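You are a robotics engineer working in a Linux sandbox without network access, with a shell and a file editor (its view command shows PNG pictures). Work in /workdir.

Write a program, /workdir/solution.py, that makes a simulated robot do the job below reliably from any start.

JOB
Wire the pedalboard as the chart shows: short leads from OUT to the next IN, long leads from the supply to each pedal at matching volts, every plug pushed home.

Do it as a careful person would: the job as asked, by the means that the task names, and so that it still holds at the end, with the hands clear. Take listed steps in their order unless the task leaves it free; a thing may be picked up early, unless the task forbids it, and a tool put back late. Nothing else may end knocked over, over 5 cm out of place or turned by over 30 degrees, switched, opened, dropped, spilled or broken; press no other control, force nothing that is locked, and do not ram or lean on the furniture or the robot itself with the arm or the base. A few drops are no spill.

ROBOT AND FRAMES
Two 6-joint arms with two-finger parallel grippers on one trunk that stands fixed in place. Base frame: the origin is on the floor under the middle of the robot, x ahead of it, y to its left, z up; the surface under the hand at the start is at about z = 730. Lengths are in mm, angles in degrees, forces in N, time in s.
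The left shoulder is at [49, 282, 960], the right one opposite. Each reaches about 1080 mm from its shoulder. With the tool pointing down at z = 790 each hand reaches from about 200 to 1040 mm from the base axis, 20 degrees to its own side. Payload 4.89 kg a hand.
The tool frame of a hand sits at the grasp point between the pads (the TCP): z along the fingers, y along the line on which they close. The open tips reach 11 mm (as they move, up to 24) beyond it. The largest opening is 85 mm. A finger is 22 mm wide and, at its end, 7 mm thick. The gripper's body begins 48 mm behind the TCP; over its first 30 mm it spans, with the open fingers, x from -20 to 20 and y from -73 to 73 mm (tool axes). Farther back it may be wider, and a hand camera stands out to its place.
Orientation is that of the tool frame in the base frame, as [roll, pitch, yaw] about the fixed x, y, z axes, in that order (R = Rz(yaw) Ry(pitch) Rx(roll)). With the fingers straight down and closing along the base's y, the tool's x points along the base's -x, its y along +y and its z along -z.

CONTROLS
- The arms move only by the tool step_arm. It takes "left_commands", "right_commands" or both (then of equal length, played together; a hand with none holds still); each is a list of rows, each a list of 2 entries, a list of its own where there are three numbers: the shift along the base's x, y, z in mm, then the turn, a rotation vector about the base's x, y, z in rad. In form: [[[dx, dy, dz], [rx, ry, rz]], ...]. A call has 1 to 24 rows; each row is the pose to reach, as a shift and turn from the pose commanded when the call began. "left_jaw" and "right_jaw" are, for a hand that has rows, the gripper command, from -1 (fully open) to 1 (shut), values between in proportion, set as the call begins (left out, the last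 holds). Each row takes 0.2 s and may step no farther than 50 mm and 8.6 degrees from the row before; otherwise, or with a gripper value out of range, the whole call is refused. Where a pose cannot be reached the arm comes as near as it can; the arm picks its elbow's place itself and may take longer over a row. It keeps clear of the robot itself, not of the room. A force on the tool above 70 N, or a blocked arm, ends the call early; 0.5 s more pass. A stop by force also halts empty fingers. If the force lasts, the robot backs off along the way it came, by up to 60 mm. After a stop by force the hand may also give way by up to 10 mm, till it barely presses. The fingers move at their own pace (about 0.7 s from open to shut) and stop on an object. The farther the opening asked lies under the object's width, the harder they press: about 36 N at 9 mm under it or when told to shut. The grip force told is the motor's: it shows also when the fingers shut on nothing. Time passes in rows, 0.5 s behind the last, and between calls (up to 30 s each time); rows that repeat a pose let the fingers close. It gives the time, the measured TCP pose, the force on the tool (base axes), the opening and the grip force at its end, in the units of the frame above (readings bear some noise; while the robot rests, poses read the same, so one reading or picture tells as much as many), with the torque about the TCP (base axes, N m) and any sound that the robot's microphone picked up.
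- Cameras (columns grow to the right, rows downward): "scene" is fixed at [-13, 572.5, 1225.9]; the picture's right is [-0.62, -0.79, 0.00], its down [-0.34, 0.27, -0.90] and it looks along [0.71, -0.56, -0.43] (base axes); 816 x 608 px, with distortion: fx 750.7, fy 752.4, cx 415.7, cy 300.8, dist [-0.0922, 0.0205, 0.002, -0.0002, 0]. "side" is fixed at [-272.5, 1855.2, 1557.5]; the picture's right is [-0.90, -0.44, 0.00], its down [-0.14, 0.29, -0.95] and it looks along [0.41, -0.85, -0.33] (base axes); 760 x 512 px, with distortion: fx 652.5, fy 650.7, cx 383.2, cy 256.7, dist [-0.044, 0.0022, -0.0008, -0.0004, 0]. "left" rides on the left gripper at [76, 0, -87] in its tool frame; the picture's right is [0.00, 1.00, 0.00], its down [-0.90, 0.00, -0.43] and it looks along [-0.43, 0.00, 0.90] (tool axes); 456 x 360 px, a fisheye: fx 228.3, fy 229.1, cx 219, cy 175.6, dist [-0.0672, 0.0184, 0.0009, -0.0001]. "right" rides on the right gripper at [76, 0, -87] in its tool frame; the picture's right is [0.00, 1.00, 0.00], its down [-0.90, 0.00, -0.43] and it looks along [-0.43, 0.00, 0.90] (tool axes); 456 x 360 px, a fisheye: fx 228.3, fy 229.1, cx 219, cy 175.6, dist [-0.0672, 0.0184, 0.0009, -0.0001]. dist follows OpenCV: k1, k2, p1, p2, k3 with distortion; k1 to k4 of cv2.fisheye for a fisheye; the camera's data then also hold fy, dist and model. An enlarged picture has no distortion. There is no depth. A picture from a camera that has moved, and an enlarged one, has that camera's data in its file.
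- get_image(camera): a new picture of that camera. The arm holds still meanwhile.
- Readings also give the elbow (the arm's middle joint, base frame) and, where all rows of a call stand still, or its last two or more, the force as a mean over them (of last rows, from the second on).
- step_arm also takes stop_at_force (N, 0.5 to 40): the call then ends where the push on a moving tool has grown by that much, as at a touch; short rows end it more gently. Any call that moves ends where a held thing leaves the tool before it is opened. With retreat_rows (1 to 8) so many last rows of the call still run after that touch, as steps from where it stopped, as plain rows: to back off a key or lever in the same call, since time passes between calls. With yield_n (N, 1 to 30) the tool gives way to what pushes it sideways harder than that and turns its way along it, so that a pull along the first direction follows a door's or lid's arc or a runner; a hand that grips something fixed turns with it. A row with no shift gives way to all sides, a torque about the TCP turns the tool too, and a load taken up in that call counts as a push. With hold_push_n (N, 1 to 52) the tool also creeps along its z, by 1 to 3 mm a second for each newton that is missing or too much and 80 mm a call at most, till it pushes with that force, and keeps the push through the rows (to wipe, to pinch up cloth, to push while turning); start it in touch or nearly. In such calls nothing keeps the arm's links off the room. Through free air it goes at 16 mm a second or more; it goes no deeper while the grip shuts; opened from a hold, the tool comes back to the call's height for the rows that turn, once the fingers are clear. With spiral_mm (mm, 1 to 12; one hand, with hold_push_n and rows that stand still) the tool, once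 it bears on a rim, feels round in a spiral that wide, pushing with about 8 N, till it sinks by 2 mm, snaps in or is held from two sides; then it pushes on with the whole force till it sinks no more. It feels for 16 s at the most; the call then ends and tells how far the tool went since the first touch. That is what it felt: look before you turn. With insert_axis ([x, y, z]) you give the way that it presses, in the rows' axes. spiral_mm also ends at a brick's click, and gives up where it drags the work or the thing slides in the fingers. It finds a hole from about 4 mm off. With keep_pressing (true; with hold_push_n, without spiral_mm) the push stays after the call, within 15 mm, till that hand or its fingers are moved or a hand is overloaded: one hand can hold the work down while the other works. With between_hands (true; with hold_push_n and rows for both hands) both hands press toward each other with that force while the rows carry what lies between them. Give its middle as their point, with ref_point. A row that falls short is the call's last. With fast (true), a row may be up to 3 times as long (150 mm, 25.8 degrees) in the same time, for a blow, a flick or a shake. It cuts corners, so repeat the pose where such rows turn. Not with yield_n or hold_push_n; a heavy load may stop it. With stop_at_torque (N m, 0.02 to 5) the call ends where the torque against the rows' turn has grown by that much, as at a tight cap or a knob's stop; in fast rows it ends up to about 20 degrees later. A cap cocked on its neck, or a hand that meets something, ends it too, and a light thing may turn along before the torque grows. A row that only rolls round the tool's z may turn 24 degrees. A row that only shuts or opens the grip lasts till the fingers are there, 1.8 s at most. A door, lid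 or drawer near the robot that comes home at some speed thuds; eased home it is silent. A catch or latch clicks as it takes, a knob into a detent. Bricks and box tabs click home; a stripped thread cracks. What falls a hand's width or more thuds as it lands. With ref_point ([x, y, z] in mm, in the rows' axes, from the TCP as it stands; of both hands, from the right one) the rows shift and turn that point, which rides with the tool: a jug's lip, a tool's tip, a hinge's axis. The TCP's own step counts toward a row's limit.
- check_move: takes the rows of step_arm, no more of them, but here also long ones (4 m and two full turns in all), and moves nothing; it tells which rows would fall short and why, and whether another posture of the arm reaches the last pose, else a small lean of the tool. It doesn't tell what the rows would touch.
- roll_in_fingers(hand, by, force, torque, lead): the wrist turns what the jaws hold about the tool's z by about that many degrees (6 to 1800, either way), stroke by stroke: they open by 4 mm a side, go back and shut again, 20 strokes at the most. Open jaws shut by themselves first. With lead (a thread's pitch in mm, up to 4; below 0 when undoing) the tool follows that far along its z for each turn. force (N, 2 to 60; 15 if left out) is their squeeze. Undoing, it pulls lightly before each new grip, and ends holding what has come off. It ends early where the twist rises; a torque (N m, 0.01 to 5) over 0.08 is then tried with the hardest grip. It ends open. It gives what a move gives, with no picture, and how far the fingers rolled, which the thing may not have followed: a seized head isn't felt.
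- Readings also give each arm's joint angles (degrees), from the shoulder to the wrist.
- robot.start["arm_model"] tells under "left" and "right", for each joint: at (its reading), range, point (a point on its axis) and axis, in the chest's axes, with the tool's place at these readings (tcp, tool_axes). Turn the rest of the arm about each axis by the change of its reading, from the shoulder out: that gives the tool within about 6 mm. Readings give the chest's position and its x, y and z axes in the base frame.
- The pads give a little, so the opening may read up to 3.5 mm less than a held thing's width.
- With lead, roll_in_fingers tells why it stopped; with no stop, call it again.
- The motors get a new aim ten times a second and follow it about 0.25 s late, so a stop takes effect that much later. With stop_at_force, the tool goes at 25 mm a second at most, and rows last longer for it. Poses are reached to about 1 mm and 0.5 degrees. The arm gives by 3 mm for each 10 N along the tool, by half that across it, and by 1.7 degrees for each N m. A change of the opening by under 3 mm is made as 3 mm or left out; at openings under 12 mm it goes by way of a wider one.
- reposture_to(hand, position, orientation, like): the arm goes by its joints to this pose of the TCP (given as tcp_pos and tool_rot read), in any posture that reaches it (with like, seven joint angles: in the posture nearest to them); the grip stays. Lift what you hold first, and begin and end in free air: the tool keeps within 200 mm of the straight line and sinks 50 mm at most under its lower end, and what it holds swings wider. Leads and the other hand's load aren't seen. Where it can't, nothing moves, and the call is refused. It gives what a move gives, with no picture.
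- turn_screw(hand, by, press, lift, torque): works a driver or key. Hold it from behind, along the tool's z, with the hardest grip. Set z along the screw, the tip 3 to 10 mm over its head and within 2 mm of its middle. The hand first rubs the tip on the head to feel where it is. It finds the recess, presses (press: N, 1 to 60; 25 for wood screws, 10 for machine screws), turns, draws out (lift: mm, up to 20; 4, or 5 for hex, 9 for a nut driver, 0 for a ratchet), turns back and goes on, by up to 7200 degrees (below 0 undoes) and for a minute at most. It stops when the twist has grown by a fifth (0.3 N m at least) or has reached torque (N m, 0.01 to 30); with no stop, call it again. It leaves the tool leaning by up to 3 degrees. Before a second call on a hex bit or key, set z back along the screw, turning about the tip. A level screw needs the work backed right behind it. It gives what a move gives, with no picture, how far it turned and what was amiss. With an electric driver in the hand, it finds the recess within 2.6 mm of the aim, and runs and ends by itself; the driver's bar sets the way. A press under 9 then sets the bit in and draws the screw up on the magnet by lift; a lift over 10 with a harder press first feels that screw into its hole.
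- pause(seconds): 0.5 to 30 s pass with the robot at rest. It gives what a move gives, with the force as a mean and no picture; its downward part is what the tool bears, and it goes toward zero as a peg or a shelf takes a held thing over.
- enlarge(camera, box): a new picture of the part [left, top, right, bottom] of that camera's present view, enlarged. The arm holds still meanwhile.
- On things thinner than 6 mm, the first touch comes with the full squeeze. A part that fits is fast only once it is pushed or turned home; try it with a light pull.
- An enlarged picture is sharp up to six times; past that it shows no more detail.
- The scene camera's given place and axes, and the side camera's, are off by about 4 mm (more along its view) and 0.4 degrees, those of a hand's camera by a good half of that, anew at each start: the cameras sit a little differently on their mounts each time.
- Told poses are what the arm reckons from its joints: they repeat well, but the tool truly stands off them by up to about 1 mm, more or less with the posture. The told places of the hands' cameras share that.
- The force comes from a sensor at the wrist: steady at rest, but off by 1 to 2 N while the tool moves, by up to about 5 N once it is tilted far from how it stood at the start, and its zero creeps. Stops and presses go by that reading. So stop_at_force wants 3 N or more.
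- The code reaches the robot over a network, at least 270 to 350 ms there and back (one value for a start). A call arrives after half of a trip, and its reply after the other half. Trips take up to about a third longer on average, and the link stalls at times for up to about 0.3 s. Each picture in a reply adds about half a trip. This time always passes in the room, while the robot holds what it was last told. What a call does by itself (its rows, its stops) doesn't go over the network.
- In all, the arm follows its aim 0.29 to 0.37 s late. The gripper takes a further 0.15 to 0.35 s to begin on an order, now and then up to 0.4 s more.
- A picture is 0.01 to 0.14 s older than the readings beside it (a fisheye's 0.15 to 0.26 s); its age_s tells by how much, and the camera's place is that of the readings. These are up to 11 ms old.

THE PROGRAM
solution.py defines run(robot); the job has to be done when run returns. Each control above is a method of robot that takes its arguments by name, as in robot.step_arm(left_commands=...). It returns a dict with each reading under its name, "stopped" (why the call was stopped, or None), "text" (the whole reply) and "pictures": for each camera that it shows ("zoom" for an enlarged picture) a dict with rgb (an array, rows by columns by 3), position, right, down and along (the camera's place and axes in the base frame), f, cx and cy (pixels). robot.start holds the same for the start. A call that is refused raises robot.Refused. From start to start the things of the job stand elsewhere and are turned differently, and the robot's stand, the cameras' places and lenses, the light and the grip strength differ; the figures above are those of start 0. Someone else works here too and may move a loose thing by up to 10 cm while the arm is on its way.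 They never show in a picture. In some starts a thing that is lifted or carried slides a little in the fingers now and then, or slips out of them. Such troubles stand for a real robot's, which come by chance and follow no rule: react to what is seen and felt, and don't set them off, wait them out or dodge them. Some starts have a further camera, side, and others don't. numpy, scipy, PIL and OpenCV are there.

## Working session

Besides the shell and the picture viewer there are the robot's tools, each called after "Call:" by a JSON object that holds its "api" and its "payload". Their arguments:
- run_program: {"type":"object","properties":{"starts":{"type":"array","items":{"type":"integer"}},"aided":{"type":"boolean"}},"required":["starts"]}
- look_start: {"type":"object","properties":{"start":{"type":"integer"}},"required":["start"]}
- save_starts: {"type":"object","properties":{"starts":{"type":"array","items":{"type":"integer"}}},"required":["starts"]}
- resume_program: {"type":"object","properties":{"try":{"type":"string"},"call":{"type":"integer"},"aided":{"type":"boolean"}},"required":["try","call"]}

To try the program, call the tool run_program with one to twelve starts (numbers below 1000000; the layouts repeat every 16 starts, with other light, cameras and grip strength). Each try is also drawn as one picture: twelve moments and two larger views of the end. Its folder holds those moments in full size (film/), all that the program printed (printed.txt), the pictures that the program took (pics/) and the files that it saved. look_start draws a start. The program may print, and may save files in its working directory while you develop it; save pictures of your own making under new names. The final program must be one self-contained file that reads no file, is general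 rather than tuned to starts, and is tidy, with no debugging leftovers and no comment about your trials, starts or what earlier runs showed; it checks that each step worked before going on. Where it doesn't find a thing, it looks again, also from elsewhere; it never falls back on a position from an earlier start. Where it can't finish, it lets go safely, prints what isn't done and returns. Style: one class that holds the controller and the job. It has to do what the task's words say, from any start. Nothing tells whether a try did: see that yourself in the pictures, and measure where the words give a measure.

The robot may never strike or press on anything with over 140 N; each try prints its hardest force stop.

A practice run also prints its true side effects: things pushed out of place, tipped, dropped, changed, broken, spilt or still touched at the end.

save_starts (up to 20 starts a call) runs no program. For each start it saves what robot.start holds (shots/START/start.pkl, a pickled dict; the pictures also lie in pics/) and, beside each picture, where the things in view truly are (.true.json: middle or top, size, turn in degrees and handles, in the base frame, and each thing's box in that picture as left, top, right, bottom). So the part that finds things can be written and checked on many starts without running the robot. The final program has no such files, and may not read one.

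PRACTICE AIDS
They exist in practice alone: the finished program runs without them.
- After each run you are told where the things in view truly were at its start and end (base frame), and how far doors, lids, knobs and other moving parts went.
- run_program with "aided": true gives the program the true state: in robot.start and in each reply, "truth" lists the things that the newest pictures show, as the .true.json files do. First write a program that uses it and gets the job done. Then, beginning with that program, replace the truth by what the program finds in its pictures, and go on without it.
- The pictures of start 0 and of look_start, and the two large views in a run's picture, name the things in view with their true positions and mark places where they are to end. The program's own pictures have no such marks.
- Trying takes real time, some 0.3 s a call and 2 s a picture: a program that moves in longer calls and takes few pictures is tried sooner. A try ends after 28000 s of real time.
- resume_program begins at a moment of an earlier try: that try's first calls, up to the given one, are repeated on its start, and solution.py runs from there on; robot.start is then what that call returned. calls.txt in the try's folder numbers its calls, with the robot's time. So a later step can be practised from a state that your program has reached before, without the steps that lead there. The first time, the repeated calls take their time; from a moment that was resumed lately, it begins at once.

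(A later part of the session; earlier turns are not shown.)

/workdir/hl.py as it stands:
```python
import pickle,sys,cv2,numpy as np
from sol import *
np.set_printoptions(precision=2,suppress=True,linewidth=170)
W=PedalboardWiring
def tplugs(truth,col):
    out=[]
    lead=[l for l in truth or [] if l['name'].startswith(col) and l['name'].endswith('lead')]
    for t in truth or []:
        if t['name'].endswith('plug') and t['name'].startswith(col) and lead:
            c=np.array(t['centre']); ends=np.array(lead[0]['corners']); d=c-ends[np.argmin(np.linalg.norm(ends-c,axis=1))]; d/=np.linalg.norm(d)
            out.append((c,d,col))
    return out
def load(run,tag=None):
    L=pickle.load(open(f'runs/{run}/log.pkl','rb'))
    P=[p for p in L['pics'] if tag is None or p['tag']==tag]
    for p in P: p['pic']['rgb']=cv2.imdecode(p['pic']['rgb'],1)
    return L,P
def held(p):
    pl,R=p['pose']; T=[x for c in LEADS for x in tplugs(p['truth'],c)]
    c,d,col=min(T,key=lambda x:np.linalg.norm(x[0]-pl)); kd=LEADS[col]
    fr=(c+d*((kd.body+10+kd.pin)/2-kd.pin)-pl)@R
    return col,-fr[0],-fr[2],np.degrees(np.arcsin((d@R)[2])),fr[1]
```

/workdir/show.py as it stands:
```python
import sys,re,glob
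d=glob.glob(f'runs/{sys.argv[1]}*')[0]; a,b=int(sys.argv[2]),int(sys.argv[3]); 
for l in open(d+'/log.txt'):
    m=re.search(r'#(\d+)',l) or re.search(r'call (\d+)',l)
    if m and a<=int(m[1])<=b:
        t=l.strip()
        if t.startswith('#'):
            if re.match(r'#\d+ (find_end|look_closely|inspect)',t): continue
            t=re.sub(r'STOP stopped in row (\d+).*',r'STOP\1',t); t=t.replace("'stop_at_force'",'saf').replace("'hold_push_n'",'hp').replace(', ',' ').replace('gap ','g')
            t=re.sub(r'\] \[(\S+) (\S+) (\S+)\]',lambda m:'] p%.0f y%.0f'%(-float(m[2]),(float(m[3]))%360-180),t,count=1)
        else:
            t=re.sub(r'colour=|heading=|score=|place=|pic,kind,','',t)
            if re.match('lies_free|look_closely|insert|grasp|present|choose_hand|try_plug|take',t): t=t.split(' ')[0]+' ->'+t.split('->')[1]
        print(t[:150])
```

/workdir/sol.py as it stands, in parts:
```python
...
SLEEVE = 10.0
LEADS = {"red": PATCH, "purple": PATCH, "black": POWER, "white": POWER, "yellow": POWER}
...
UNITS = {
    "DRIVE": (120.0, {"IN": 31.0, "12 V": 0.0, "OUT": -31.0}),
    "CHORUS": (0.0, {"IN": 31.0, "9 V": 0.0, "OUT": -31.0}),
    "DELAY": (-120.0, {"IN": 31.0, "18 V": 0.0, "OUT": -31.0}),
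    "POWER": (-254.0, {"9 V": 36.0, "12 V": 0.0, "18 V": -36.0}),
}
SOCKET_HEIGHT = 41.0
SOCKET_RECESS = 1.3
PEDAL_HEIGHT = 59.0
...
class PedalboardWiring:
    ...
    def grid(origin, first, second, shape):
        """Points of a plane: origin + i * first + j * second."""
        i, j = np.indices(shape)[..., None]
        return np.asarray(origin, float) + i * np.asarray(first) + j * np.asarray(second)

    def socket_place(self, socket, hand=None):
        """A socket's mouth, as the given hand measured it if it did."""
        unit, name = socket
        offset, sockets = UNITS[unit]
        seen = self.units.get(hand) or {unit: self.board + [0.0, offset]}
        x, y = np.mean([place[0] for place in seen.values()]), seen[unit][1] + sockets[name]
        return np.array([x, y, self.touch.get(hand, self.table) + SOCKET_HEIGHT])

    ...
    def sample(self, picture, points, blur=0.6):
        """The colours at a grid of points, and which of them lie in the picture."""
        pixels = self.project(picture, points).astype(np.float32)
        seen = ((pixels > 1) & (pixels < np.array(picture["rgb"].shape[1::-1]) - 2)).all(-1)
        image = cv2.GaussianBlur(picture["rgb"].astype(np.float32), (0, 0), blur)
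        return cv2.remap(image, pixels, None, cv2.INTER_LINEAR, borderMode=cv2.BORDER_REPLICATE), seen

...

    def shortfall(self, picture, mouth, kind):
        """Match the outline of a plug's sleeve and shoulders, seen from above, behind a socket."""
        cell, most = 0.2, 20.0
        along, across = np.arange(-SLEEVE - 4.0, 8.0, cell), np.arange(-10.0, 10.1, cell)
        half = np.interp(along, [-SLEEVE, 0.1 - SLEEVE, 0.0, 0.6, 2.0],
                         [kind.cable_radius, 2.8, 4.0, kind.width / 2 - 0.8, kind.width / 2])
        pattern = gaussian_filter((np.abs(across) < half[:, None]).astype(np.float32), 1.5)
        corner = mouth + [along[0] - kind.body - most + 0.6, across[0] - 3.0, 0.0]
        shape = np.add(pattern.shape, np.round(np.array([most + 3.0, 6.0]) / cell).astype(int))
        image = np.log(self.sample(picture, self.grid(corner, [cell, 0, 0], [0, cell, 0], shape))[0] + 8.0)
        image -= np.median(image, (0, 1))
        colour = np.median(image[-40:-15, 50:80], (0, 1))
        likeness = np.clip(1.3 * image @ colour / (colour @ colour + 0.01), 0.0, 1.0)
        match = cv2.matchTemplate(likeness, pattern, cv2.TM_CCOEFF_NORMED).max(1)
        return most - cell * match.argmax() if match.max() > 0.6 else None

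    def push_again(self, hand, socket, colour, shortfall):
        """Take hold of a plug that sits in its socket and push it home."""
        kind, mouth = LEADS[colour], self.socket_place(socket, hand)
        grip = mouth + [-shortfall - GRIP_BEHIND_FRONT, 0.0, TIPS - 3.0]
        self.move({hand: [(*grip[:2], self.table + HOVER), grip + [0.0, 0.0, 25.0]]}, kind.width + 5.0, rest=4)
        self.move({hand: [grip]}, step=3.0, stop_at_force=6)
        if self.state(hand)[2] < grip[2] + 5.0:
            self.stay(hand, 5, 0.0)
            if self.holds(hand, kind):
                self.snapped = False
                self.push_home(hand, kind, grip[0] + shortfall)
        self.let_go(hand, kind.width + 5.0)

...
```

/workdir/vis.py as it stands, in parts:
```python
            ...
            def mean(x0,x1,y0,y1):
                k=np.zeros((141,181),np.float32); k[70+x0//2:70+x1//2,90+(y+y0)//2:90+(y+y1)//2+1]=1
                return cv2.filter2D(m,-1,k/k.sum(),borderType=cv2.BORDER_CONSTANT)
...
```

View /workdir/v/top.png

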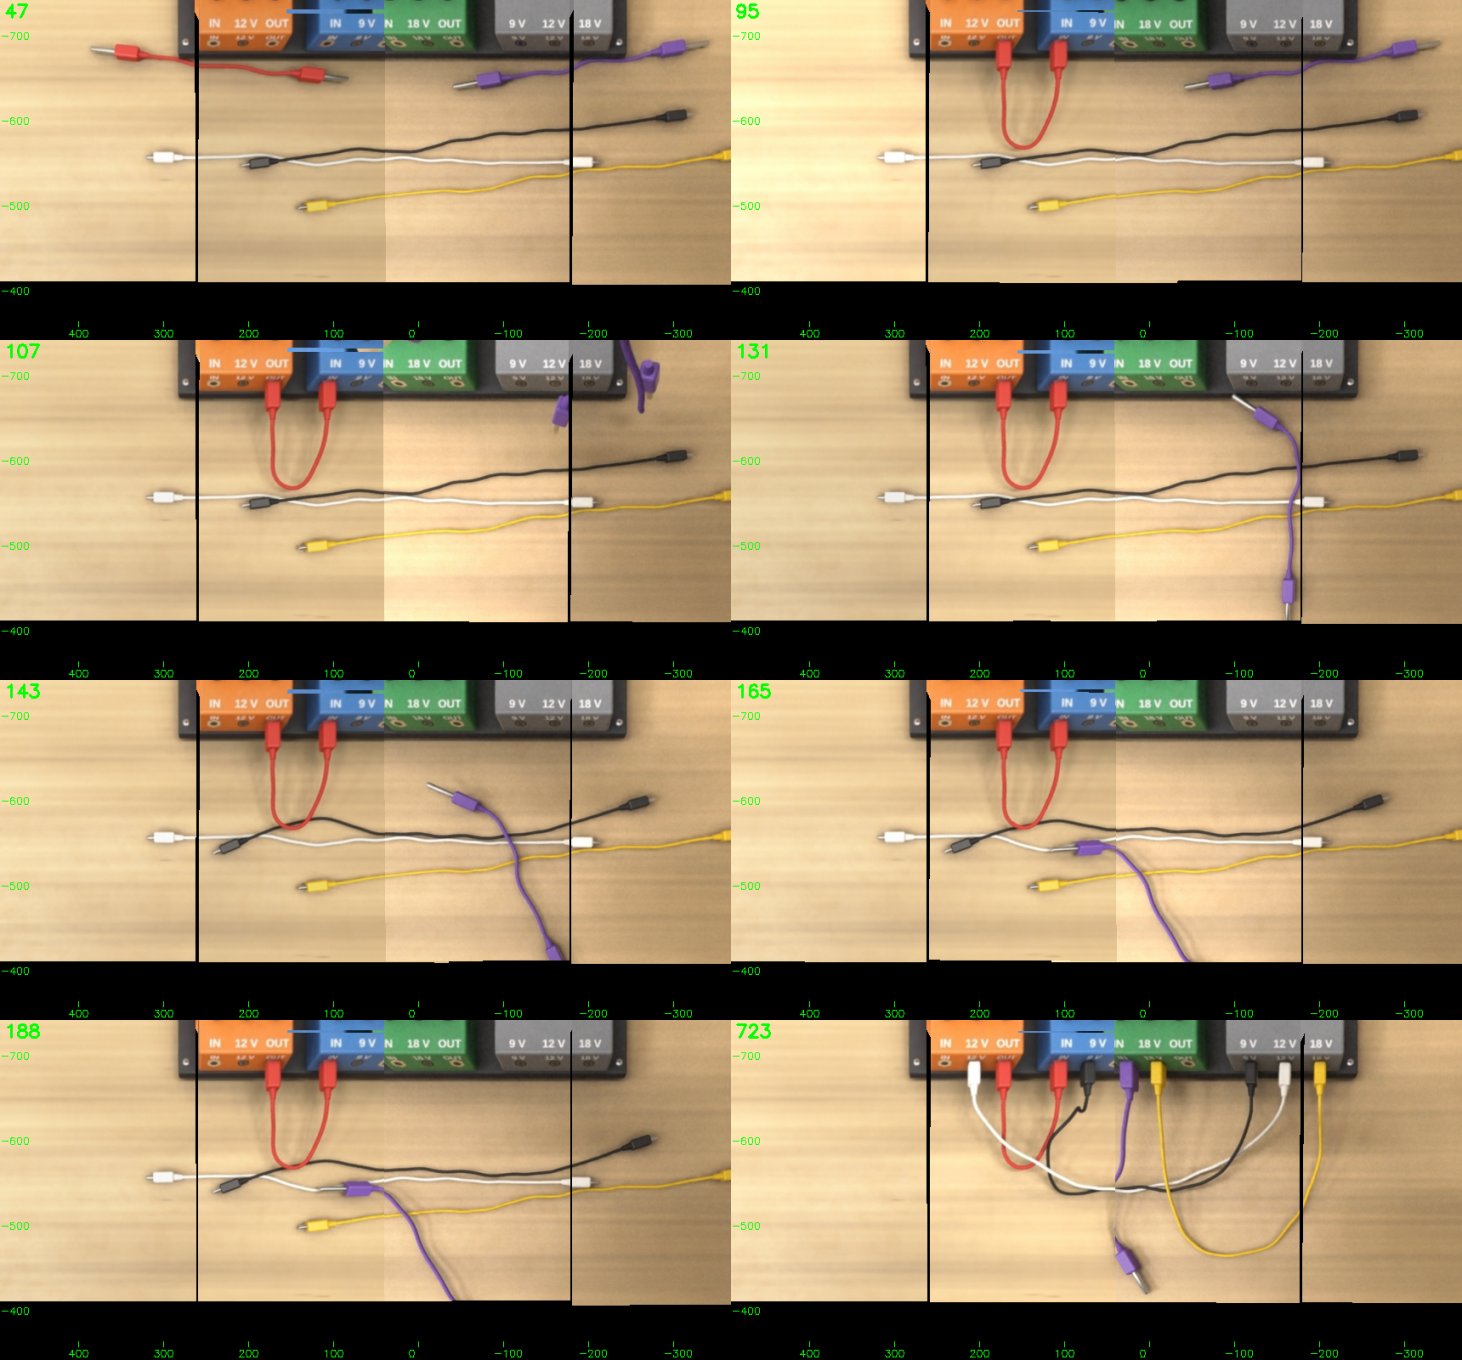

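```bash
cd /workdir && python3 show.py 014_start35 111 130 | grep -v 'take\|try_plug ->\|lies\|choose'| head -14; python3 show.py 014_start35 151 184 | grep -v 'take\|try_plug ->\|lies\|choose\|lay_down [lr]'; python3 top.py 014_start35 111 151 167 184
```

```text
#111 try_plug l [759.1 22.6 850.7] p-7 y0 F [0.0 -0.2 -0.4] g18.8
TRY (purple,(CHORUS,OUT),1,False) call 111 t 182.4
find_end (purple,1) -> {purple 114.00 0.96 [704.7,-166.1]} #116
look_closely -> {purple 116.00 1.03 [704.7,-167.1]} #119
#120 grasp r [705.9 -170.8 819.8] p-0 y116 F [-0.4 0.3 -0.2] g22.8
#121 grasp r [706.8 -170.2 760.1] p-0 y116 F [-0.4 -0.4 0.0] g22.8 {saf: 4}
#122 grasp r [706.8 -170.2 760.1] p-0 y116 F [-0.2 -0.4 -0.1] g14.0
grasp -> -21.20 #122
#123 try_plug r [706.3 -173.4 816.4] p0 y115 F [0.5 -2.6 -1.8] g14.0 {saf: 7} STOP7
#124 lay_down r [662.7 -172.3 816.4] p-0 y115 F [-0.4 -0.1 -0.1] g14.0 {saf: 8}
#125 lay_down r [662.2 -172.9 759.9] p-0 y115 F [0.4 0.2 1.2] g14.0 {saf: 5} STOP13
#126 lay_down r [662.2 -172.9 759.9] p-0 y115 F [0.4 0.1 -0.1] g22.8
#127 lay_down r [662.1 -172.9 848.2] p-0 y115 F [-0.8 -0.1 -0.5] g22.8
lay_down (right,kind) -> None #127
#151 try_plug r [758.6 -39.4 850.7] p-4 y-0 F [-0.8 -0.4 -0.3] g18.8
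TRY (purple,(DELAY,IN),-1,False) call 151 t 272.5
find_end (purple,-1) -> {purple -140.00 0.97 [573.7,-124.1]} #156
look_closely -> {purple -138.00 1.05 [572.7,-126.1]} #159
#160 grasp r [576.0 -123.3 819.8] p0 y-138 F [-0.4 -0.2 -0.2] g23.2
#161 grasp r [575.6 -123.6 756.5] p0 y-138 F [-0.5 0.0 0.1] g23.2 {saf: 4}
#162 grasp r [575.5 -123.6 756.5] p0 y-138 F [-0.5 0.1 0.2] g14.0
grasp -> -19.10 #162
#163 try_plug r [591.0 -116.3 818.8] p-1 y-60 F [4.2 1.7 -1.5] g14.0 {saf: 7} STOP19
lay_down (right,kind) -> None #167
TRY (purple,(DELAY,IN),-1,True) call 167 t 307.7
find_end (purple,-1) -> {purple -82.00 0.90 [590.7,-117.1]} #172
look_closely -> {purple -82.00 1.00 [591.7,-119.1]} #175
#176 grasp r [590.8 -115.5 819.5] p-0 y-82 F [-0.2 -0.1 0.2] g22.8
#177 grasp r [591.8 -115.3 755.8] p-0 y-82 F [-0.6 0.0 0.2] g22.8 {saf: 4}
#178 grasp r [591.7 -115.4 755.8] p-0 y-82 F [-0.8 0.0 0.3] g14.0
grasp -> -18.40 #178
#179 try_plug r [595.4 -114.4 818.5] p-0 y-51 F [3.5 1.6 -1.0] g14.0 {saf: 7} STOP12
lay_down (right,kind) -> None #183
TRY (purple,(DELAY,IN),-1,False) call 183 t 340.8
```

View /workdir/v/top.png

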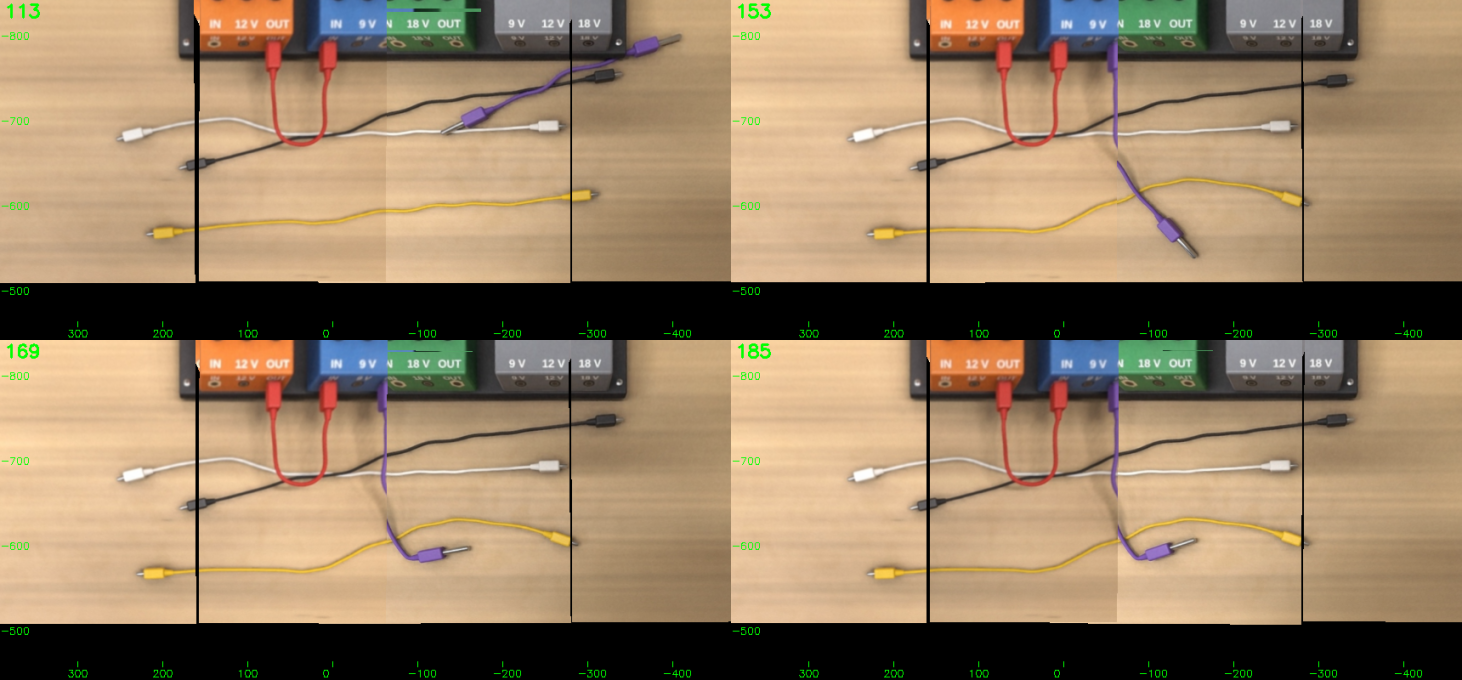

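```bash
cd /workdir && grep -n 'check ' runs/014_start33/log.txt | grep 'fall short' | cut -c1-220 | tail -3;  python3 show.py 014_start33 746 758 | grep -v '^#' ; python3 show.py 014_start34 561 620 | grep -v 'present [lr]\|lies\|choose\|take' | tail -22 | cut -c1-130;  cat > t19.py <<'EOF'
from hl import *
out=[]
for run,ns in (('014_start34',(493,613,653,675)),('014_start35',(462,))):
    L,P=load(run,'inspect')
    out+=[p['pic']['rgb'][70:330,60:400,::-1] for p in P if p['n'] in ns]
L,P=load('014_start34','median')
P=[p for p in P if abs(held(p)[3])>10]+[p for p in load('014_start33','median')[1] if abs(held(p)[3])>10]
out.append(np.hstack([cv2.resize(p['pic']['rgb'][20:430,140:318,::-1],(113,260)) for p in (P*3)[:3]]+[np.zeros((260,1,3),np.uint8)]))
cv2.imwrite('v/seat.png',np.vstack([np.hstack(out[:3]),np.hstack(out[3:6])]))
EOF
python3 t19.py
```

```text
984:      check left hand would fall short: row 3, 4 (row 3: joint 6 at its end (1 is at the shoulder); short by 22.0 mm and 12.0 degrees; another posture of the arm reaches the last pose)
1002:      check left hand would fall short: row 3 (row 3: joint 6 at its end (1 is at the shoulder); short by 12.0 mm and 7.0 degrees; another posture of the arm reaches the last pose)
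1020:      check left hand would fall short: row 3, 4 (row 3: joint 6 at its end (1 is at the shoulder); short by 15.0 mm and 9.0 degrees; another posture of the arm reaches the last pose)
find_end (purple,1) -> {purple 174.00 1.02 [498.9,108.1]} #750
lies_free -> True #750
choose_hand -> None #751
choose_hand -> left #752
pull_clear (purple,{purple 174.00 1.02 [498.9,108.1]},[542.9,116.1]) -> None #758
take -> None #758
try_plug -> False #758
TRY (purple,(CHORUS,OUT),1,True) call 758 t 1427.8
measure_hold (-22.10) -> {front=21.80 rise=-18.31 pitch=-10.00} #601 TRUE front 11.8 rise -15.6 pitch -11.1
present -> {front=21.80 rise=-18.31 pitch=-10.00} #601
#602 insert l [687.7 91.4 793.4] p10 y0 F [-0.6 1.0 0.6] g12.0 {saf: 7}
#603 insert l [700.3 91.3 792.9] p10 y-0 F [-0.8 0.8 0.1] g12.0 {saf: 5}
#604 push_home l [706.1 91.4 793.8] p11 y-0 F [-23.8 3.0 5.9] g12.0 {hp: 24.0}
#605 push_home l [706.1 91.4 793.7] p11 y-0 F [-23.7 2.8 5.7] g12.0 {hp: 24.0}
#606 push_home l [707.4 91.4 792.4] p12 y-0 F [-32.3 4.8 5.2] g12.0 {hp: 34.0}
#607 push_home l [706.6 91.1 793.4] p10 y-0 F [-1.5 1.0 -0.1] g12.0 {hp: 2}
push_home (left,kind,704.45) -> True #607
insert -> True #607
#608 try_plug l [706.6 91.1 793.4] p10 y-0 F [-0.7 0.9 0.0] g16.8
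#609 try_plug l [706.8 91.3 848.1] p10 y-0 F [-0.4 0.8 0.1] g16.8
try_plug -> True #609
inspect (left,DRIVE,{(DRIVE,OUT):red (DRIVE,12 V):black}) -> {(DRIVE,OUT):1.00 (DRIVE,12 V):-0.40} #611
inspect (left,CHORUS,{(CHORUS,IN):red (CHORUS,OUT):purple (CHORUS,9 V):white}) -> {(CHORUS,IN):-0.20 (CHORUS,OUT):-0.20 (CHORUS,9 
#614 push_again l [699.4 91.4 817.7] p-0 y0 F [0.3 1.4 1.1] g17.2
#615 push_again l [699.2 92.0 792.5] p-0 y0 F [0.2 1.3 0.9] g17.2 {saf: 6}
#616 push_again l [699.2 92.0 792.5] p-0 y-0 F [0.3 1.0 1.0] g0.0
#617 push_again l [699.2 92.0 792.5] p-0 y-0 F [0.4 1.1 1.0] g16.8
#618 push_again l [698.8 91.6 848.2] p-0 y-0 F [0.3 1.3 0.5] g16.8
push_again (left,(CHORUS,9 V),white,5.60) -> None #618
inspect (left,CHORUS,{(CHORUS,IN):red (CHORUS,OUT):purple (CHORUS,9 V):white}) -> {(CHORUS,IN):0.00 (CHORUS,OUT):0.00 (CHORUS,9 V)
```

View /workdir/v/seat.png

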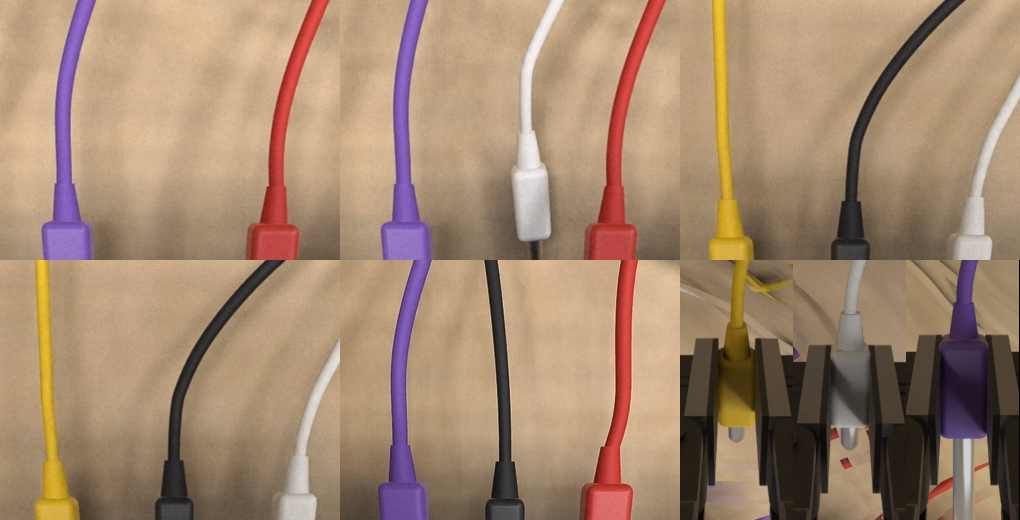

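```bash
cd /workdir && for r in runs/014*; do echo $r $(grep -c "snap" $r/log.txt) $(grep -c 'insert (.*-> True' $r/log.txt); done; python3 show.py 014_start34 358 375 | grep -v 'present [lr]\|lies\|choose\|take' | tail -12 | cut -c1-130; cat > t19.py <<'EOF'
from hl import *
L,P=load('014_start34')
Q=[p for p in P if 594<p['n']<=601 and p['tag'] in('present','median')]
print([(p['n'],np.round(held(p)[1:],1)) for p in Q])
Q2=[p for p in P if 362<p['n']<=368 and p['tag'] in('present','median')]
print([(p['n'],np.round(held(p)[1:],1)) for p in Q2])
cv2.imwrite('v/seat.png',np.hstack([p['pic']['rgb'][60:380,150:300,::-1] for p in Q+Q2]))
EOF
python3 t19.py
```

```text
runs/014_start32 10 10
runs/014_start33 9 9
runs/014_start34 10 11
runs/014_start35 10 10
measure_hold (-19.70) -> {front=17.30 rise=-20.30 pitch=2.00} #369 TRUE front 16.6 rise -20.3 pitch 0.3
present -> {front=17.30 rise=-20.30 pitch=2.00} #369
#370 insert l [687.9 91.3 791.5] p-2 y0 F [0.3 1.0 0.8] g12.0 {saf: 7}
#371 insert l [699.7 91.7 790.3] p-2 y-0 F [-3.7 1.7 2.0] g12.0 {saf: 5}
#372 push_home l [707.3 92.0 790.9] p-1 y-0 F [-24.0 3.0 5.4] g12.0 {hp: 24.0}  {'heard': 'snap'}
#373 push_home l [706.5 91.7 790.4] p-2 y-0 F [-0.5 0.8 0.6] g12.0 {hp: 2}
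push_home (left,kind,704.74) -> True #373
insert -> True #373
#374 try_plug l [706.5 91.7 790.4] p-2 y-0 F [0.0 0.8 0.9] g16.8
#375 try_plug l [707.0 92.3 848.9] p-2 y-0 F [0.5 0.9 0.6] g16.8
try_plug -> True #375
TRY (black,(DRIVE,12 V),1,False) call 375 t 740.4
[(597, array([ 11.5, -15.7, -10.9,   1. ])), (599, array([ 11.4, -14.9, -10.9,   0.9])), (601, array([ 11.8, -15.6, -11.1,   0.1])), (601, array([ 11.8, -15.6, -11.1,   0.1]))]
[(365, array([ 16.4, -20.1,  -0.2,   0.8])), (367, array([ 16.7, -20. ,  -0.1,   1.2]))]
```

View /workdir/v/seat.png

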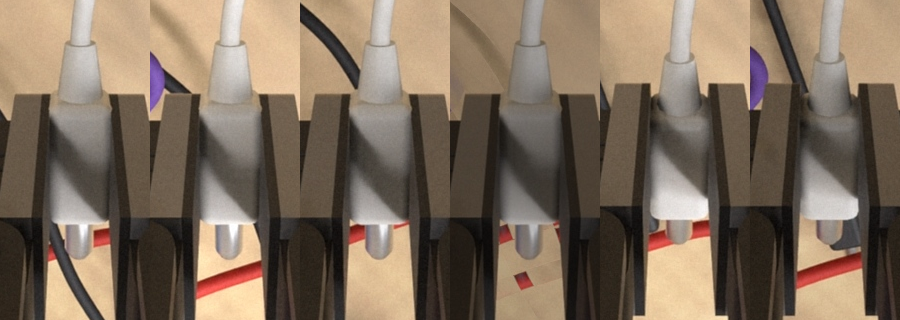

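```bash
cd /workdir && python3 - <<'EOF'
s=open('sol.py').read()
def rep(a,b,new):
    global s
    i=s.index(a); j=s.index(b,i); s=s[:i]+new+s[j:]
rep('    def shortfall','    def push_again','''    def shortfall(self, picture, mouth, kind):
        """Match the outline of a plug's sleeve and shoulders, seen from above, behind a socket."""
        cell, most = 0.2, kind.pin * 0.7
        along, across = np.arange(-SLEEVE - 4.0, 6.0, cell), np.arange(-10.0, 10.1, cell)
        half = np.interp(along, [-SLEEVE, 0.1 - SLEEVE, 0.0, 0.6, 2.0],
                         [kind.cable_radius, 2.8, 4.0, kind.width / 2 - 0.8, kind.width / 2])
        pattern = (np.abs(across) < half[:, None]).astype(np.float32)
        corner = mouth + [along[0] - kind.body - most, across[0] - 3.0, 0.0]
        shape = np.add(pattern.shape, np.round(np.array([most + 3.0, 6.0]) / cell).astype(int))
        image = np.log(self.sample(picture, self.grid(corner, [cell, 0, 0], [0, cell, 0], shape))[0] + 8.0)
        image -= np.median(image, (0, 1))
        colour = np.median(image[-30:, 52:78], (0, 1))
        likeness = np.clip(image @ colour / (colour @ colour + 0.01), -0.2, 1.0)
        outlines = [gaussian_filter(shade, 1.5) - gaussian_filter(shade, 5.0) for shade in (likeness, pattern)]
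        match = cv2.matchTemplate(*outlines, cv2.TM_CCOEFF_NORMED).max(1)
        return most - cell * match.argmax() if match.max() > 0.6 else None

''')
s=s.replace("SOCKET_RECESS = 1.3","SOCKET_RECESS = 0.6")
open('sol.py','w').write(s)
EOF
cat > t17.py <<'EOF'
from hl import *
import sys,glob,re
_m=cv2.matchTemplate; last=[0]
def m(*a):
    o=_m(*a); last[0]=o.max(); return o
cv2.matchTemplate=m
res={}
for d in sorted(sum([glob.glob(f'runs/{a}*') for a in sys.argv[1:]],[])):
    L,P=load(d[5:],'inspect'); off=[0.7,0] if d[5:8]=='014' else 0
    w=W.__new__(W); w.board=L['board']+off; w.units={h:{u:v+off for u,v in dd.items()} for h,dd in L['units'].items()}; w.touch=L['touch']; w.table=L['table']
    plan=re.findall(r'\((\w+),\((\w+),([^)]+)\),-?1\)',[l for l in open(d+'/log.txt') if l.startswith('plan')][0])
    for p in P:
        unit=min(UNITS,key=lambda u:abs(w.board[1]+UNITS[u][0]-p['pose'][0][1]))
        for col,u,n in plan:
            if u!=unit: continue
            mouth=w.socket_place((u,n),p['cam']); kd=LEADS[col]; o=w.shortfall(p['pic'],mouth,kd)
            seat=mouth-[(kd.body+10-kd.pin)/2,0,0]; c=min([x[0] for x in tplugs(p['truth'],col)],key=lambda c:np.linalg.norm(c-seat))
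            there=np.linalg.norm(c-seat)<2.5
            if there and o is not None: res.setdefault(col,[]).append((o,last[0]))
            if not there or o is None or abs(o)>1.4: print(d[5:],p['n'],col,u,n,'true',c-seat,'->',o and round(o,1),'%.2f'%last[0])
for c,R in res.items():
    R=np.array(R); print(c,len(R),R.mean(0),R.std(0),R.min(0),R.max(0))
EOF
python3 t17.py 014
```

```text
014_start32 437 red DRIVE OUT true [ 0.52 -0.24 -0.1 ] -> None 0.49
014_start32 439 red CHORUS IN true [ 0.52 -0.26 -0.1 ] -> None 0.58
014_start33 717 purple CHORUS OUT true [  0.44 -58.2    0.  ] -> None 0.11
014_start33 801 purple CHORUS OUT true [  0.44 -58.2    0.  ] -> None 0.13
014_start33 887 purple CHORUS OUT true [  0.44 -58.2    0.  ] -> None 0.12
014_start34 493 white CHORUS 9 V true [  -0.44 -216.48   -0.3 ] -> None 0.19
014_start34 613 white CHORUS 9 V true [-20.44   8.52 -32.3 ] -> None 0.49
014_start34 620 white CHORUS 9 V true [-20.44   8.52 -32.3 ] -> None 0.49
014_start34 627 white CHORUS 9 V true [-20.44   8.52 -32.3 ] -> None 0.46
014_start34 631 white POWER 9 V true [-0.44  0.52 -0.3 ] -> None 0.55
014_start34 635 white CHORUS 9 V true [-20.44   8.52 -32.3 ] -> None 0.47
014_start34 642 white CHORUS 9 V true [-20.44   8.52 -32.3 ] -> None 0.47
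014_start34 649 white CHORUS 9 V true [-20.44   8.52 -32.3 ] -> None 0.46
014_start34 653 white POWER 9 V true [-0.44  0.52 -0.3 ] -> None 0.55
014_start34 664 white POWER 9 V true [-0.44  0.52 -0.3 ] -> None 0.54
014_start34 675 white POWER 9 V true [-0.44  0.52 -0.3 ] -> None 0.53
014_start35 462 red CHORUS IN true [ 0.56  0.14 -0.4 ] -> None 0.52
014_start35 473 red CHORUS IN true [ 0.56  0.14 -0.4 ] -> None 0.52
014_start35 484 red CHORUS IN true [ 0.56  0.14 -0.4 ] -> None 0.52
014_start35 486 yellow DELAY 18 V true [ 0.56 -0.08 -1.4 ] -> -1.4 0.65
014_start35 492 red CHORUS IN true [ 0.56  0.14 -0.4 ] -> None 0.52
014_start35 503 red CHORUS IN true [ 0.56  0.14 -0.4 ] -> None 0.52
014_start35 514 red CHORUS IN true [ 0.56  0.14 -0.4 ] -> None 0.52
014_start35 522 red CHORUS IN true [ 0.56  0.14 -0.4 ] -> None 0.52
014_start35 533 red CHORUS IN true [ 0.56  0.14 -0.4 ] -> None 0.52
014_start35 544 red CHORUS IN true [ 0.56  0.14 -0.4 ] -> None 0.51
014_start35 546 yellow DELAY 18 V true [ 0.56 -0.08 -1.4 ] -> -1.6 0.71
white 15 [-0.75  0.77] [0.4  0.06] [-1.2   0.62] [0.2  0.84]
purple 27 [-0.27  0.77] [0.22 0.02] [-0.8   0.73] [0.  0.8]
black 28 [-0.53  0.83] [0.29 0.05] [-1.2   0.73] [0.   0.89]
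yellow 22 [-0.59  0.84] [0.37 0.07] [-1.6   0.65] [-0.2   0.93]
red 19 [-0.39  0.7 ] [0.26 0.01] [-0.8   0.68] [0.   0.73]
```

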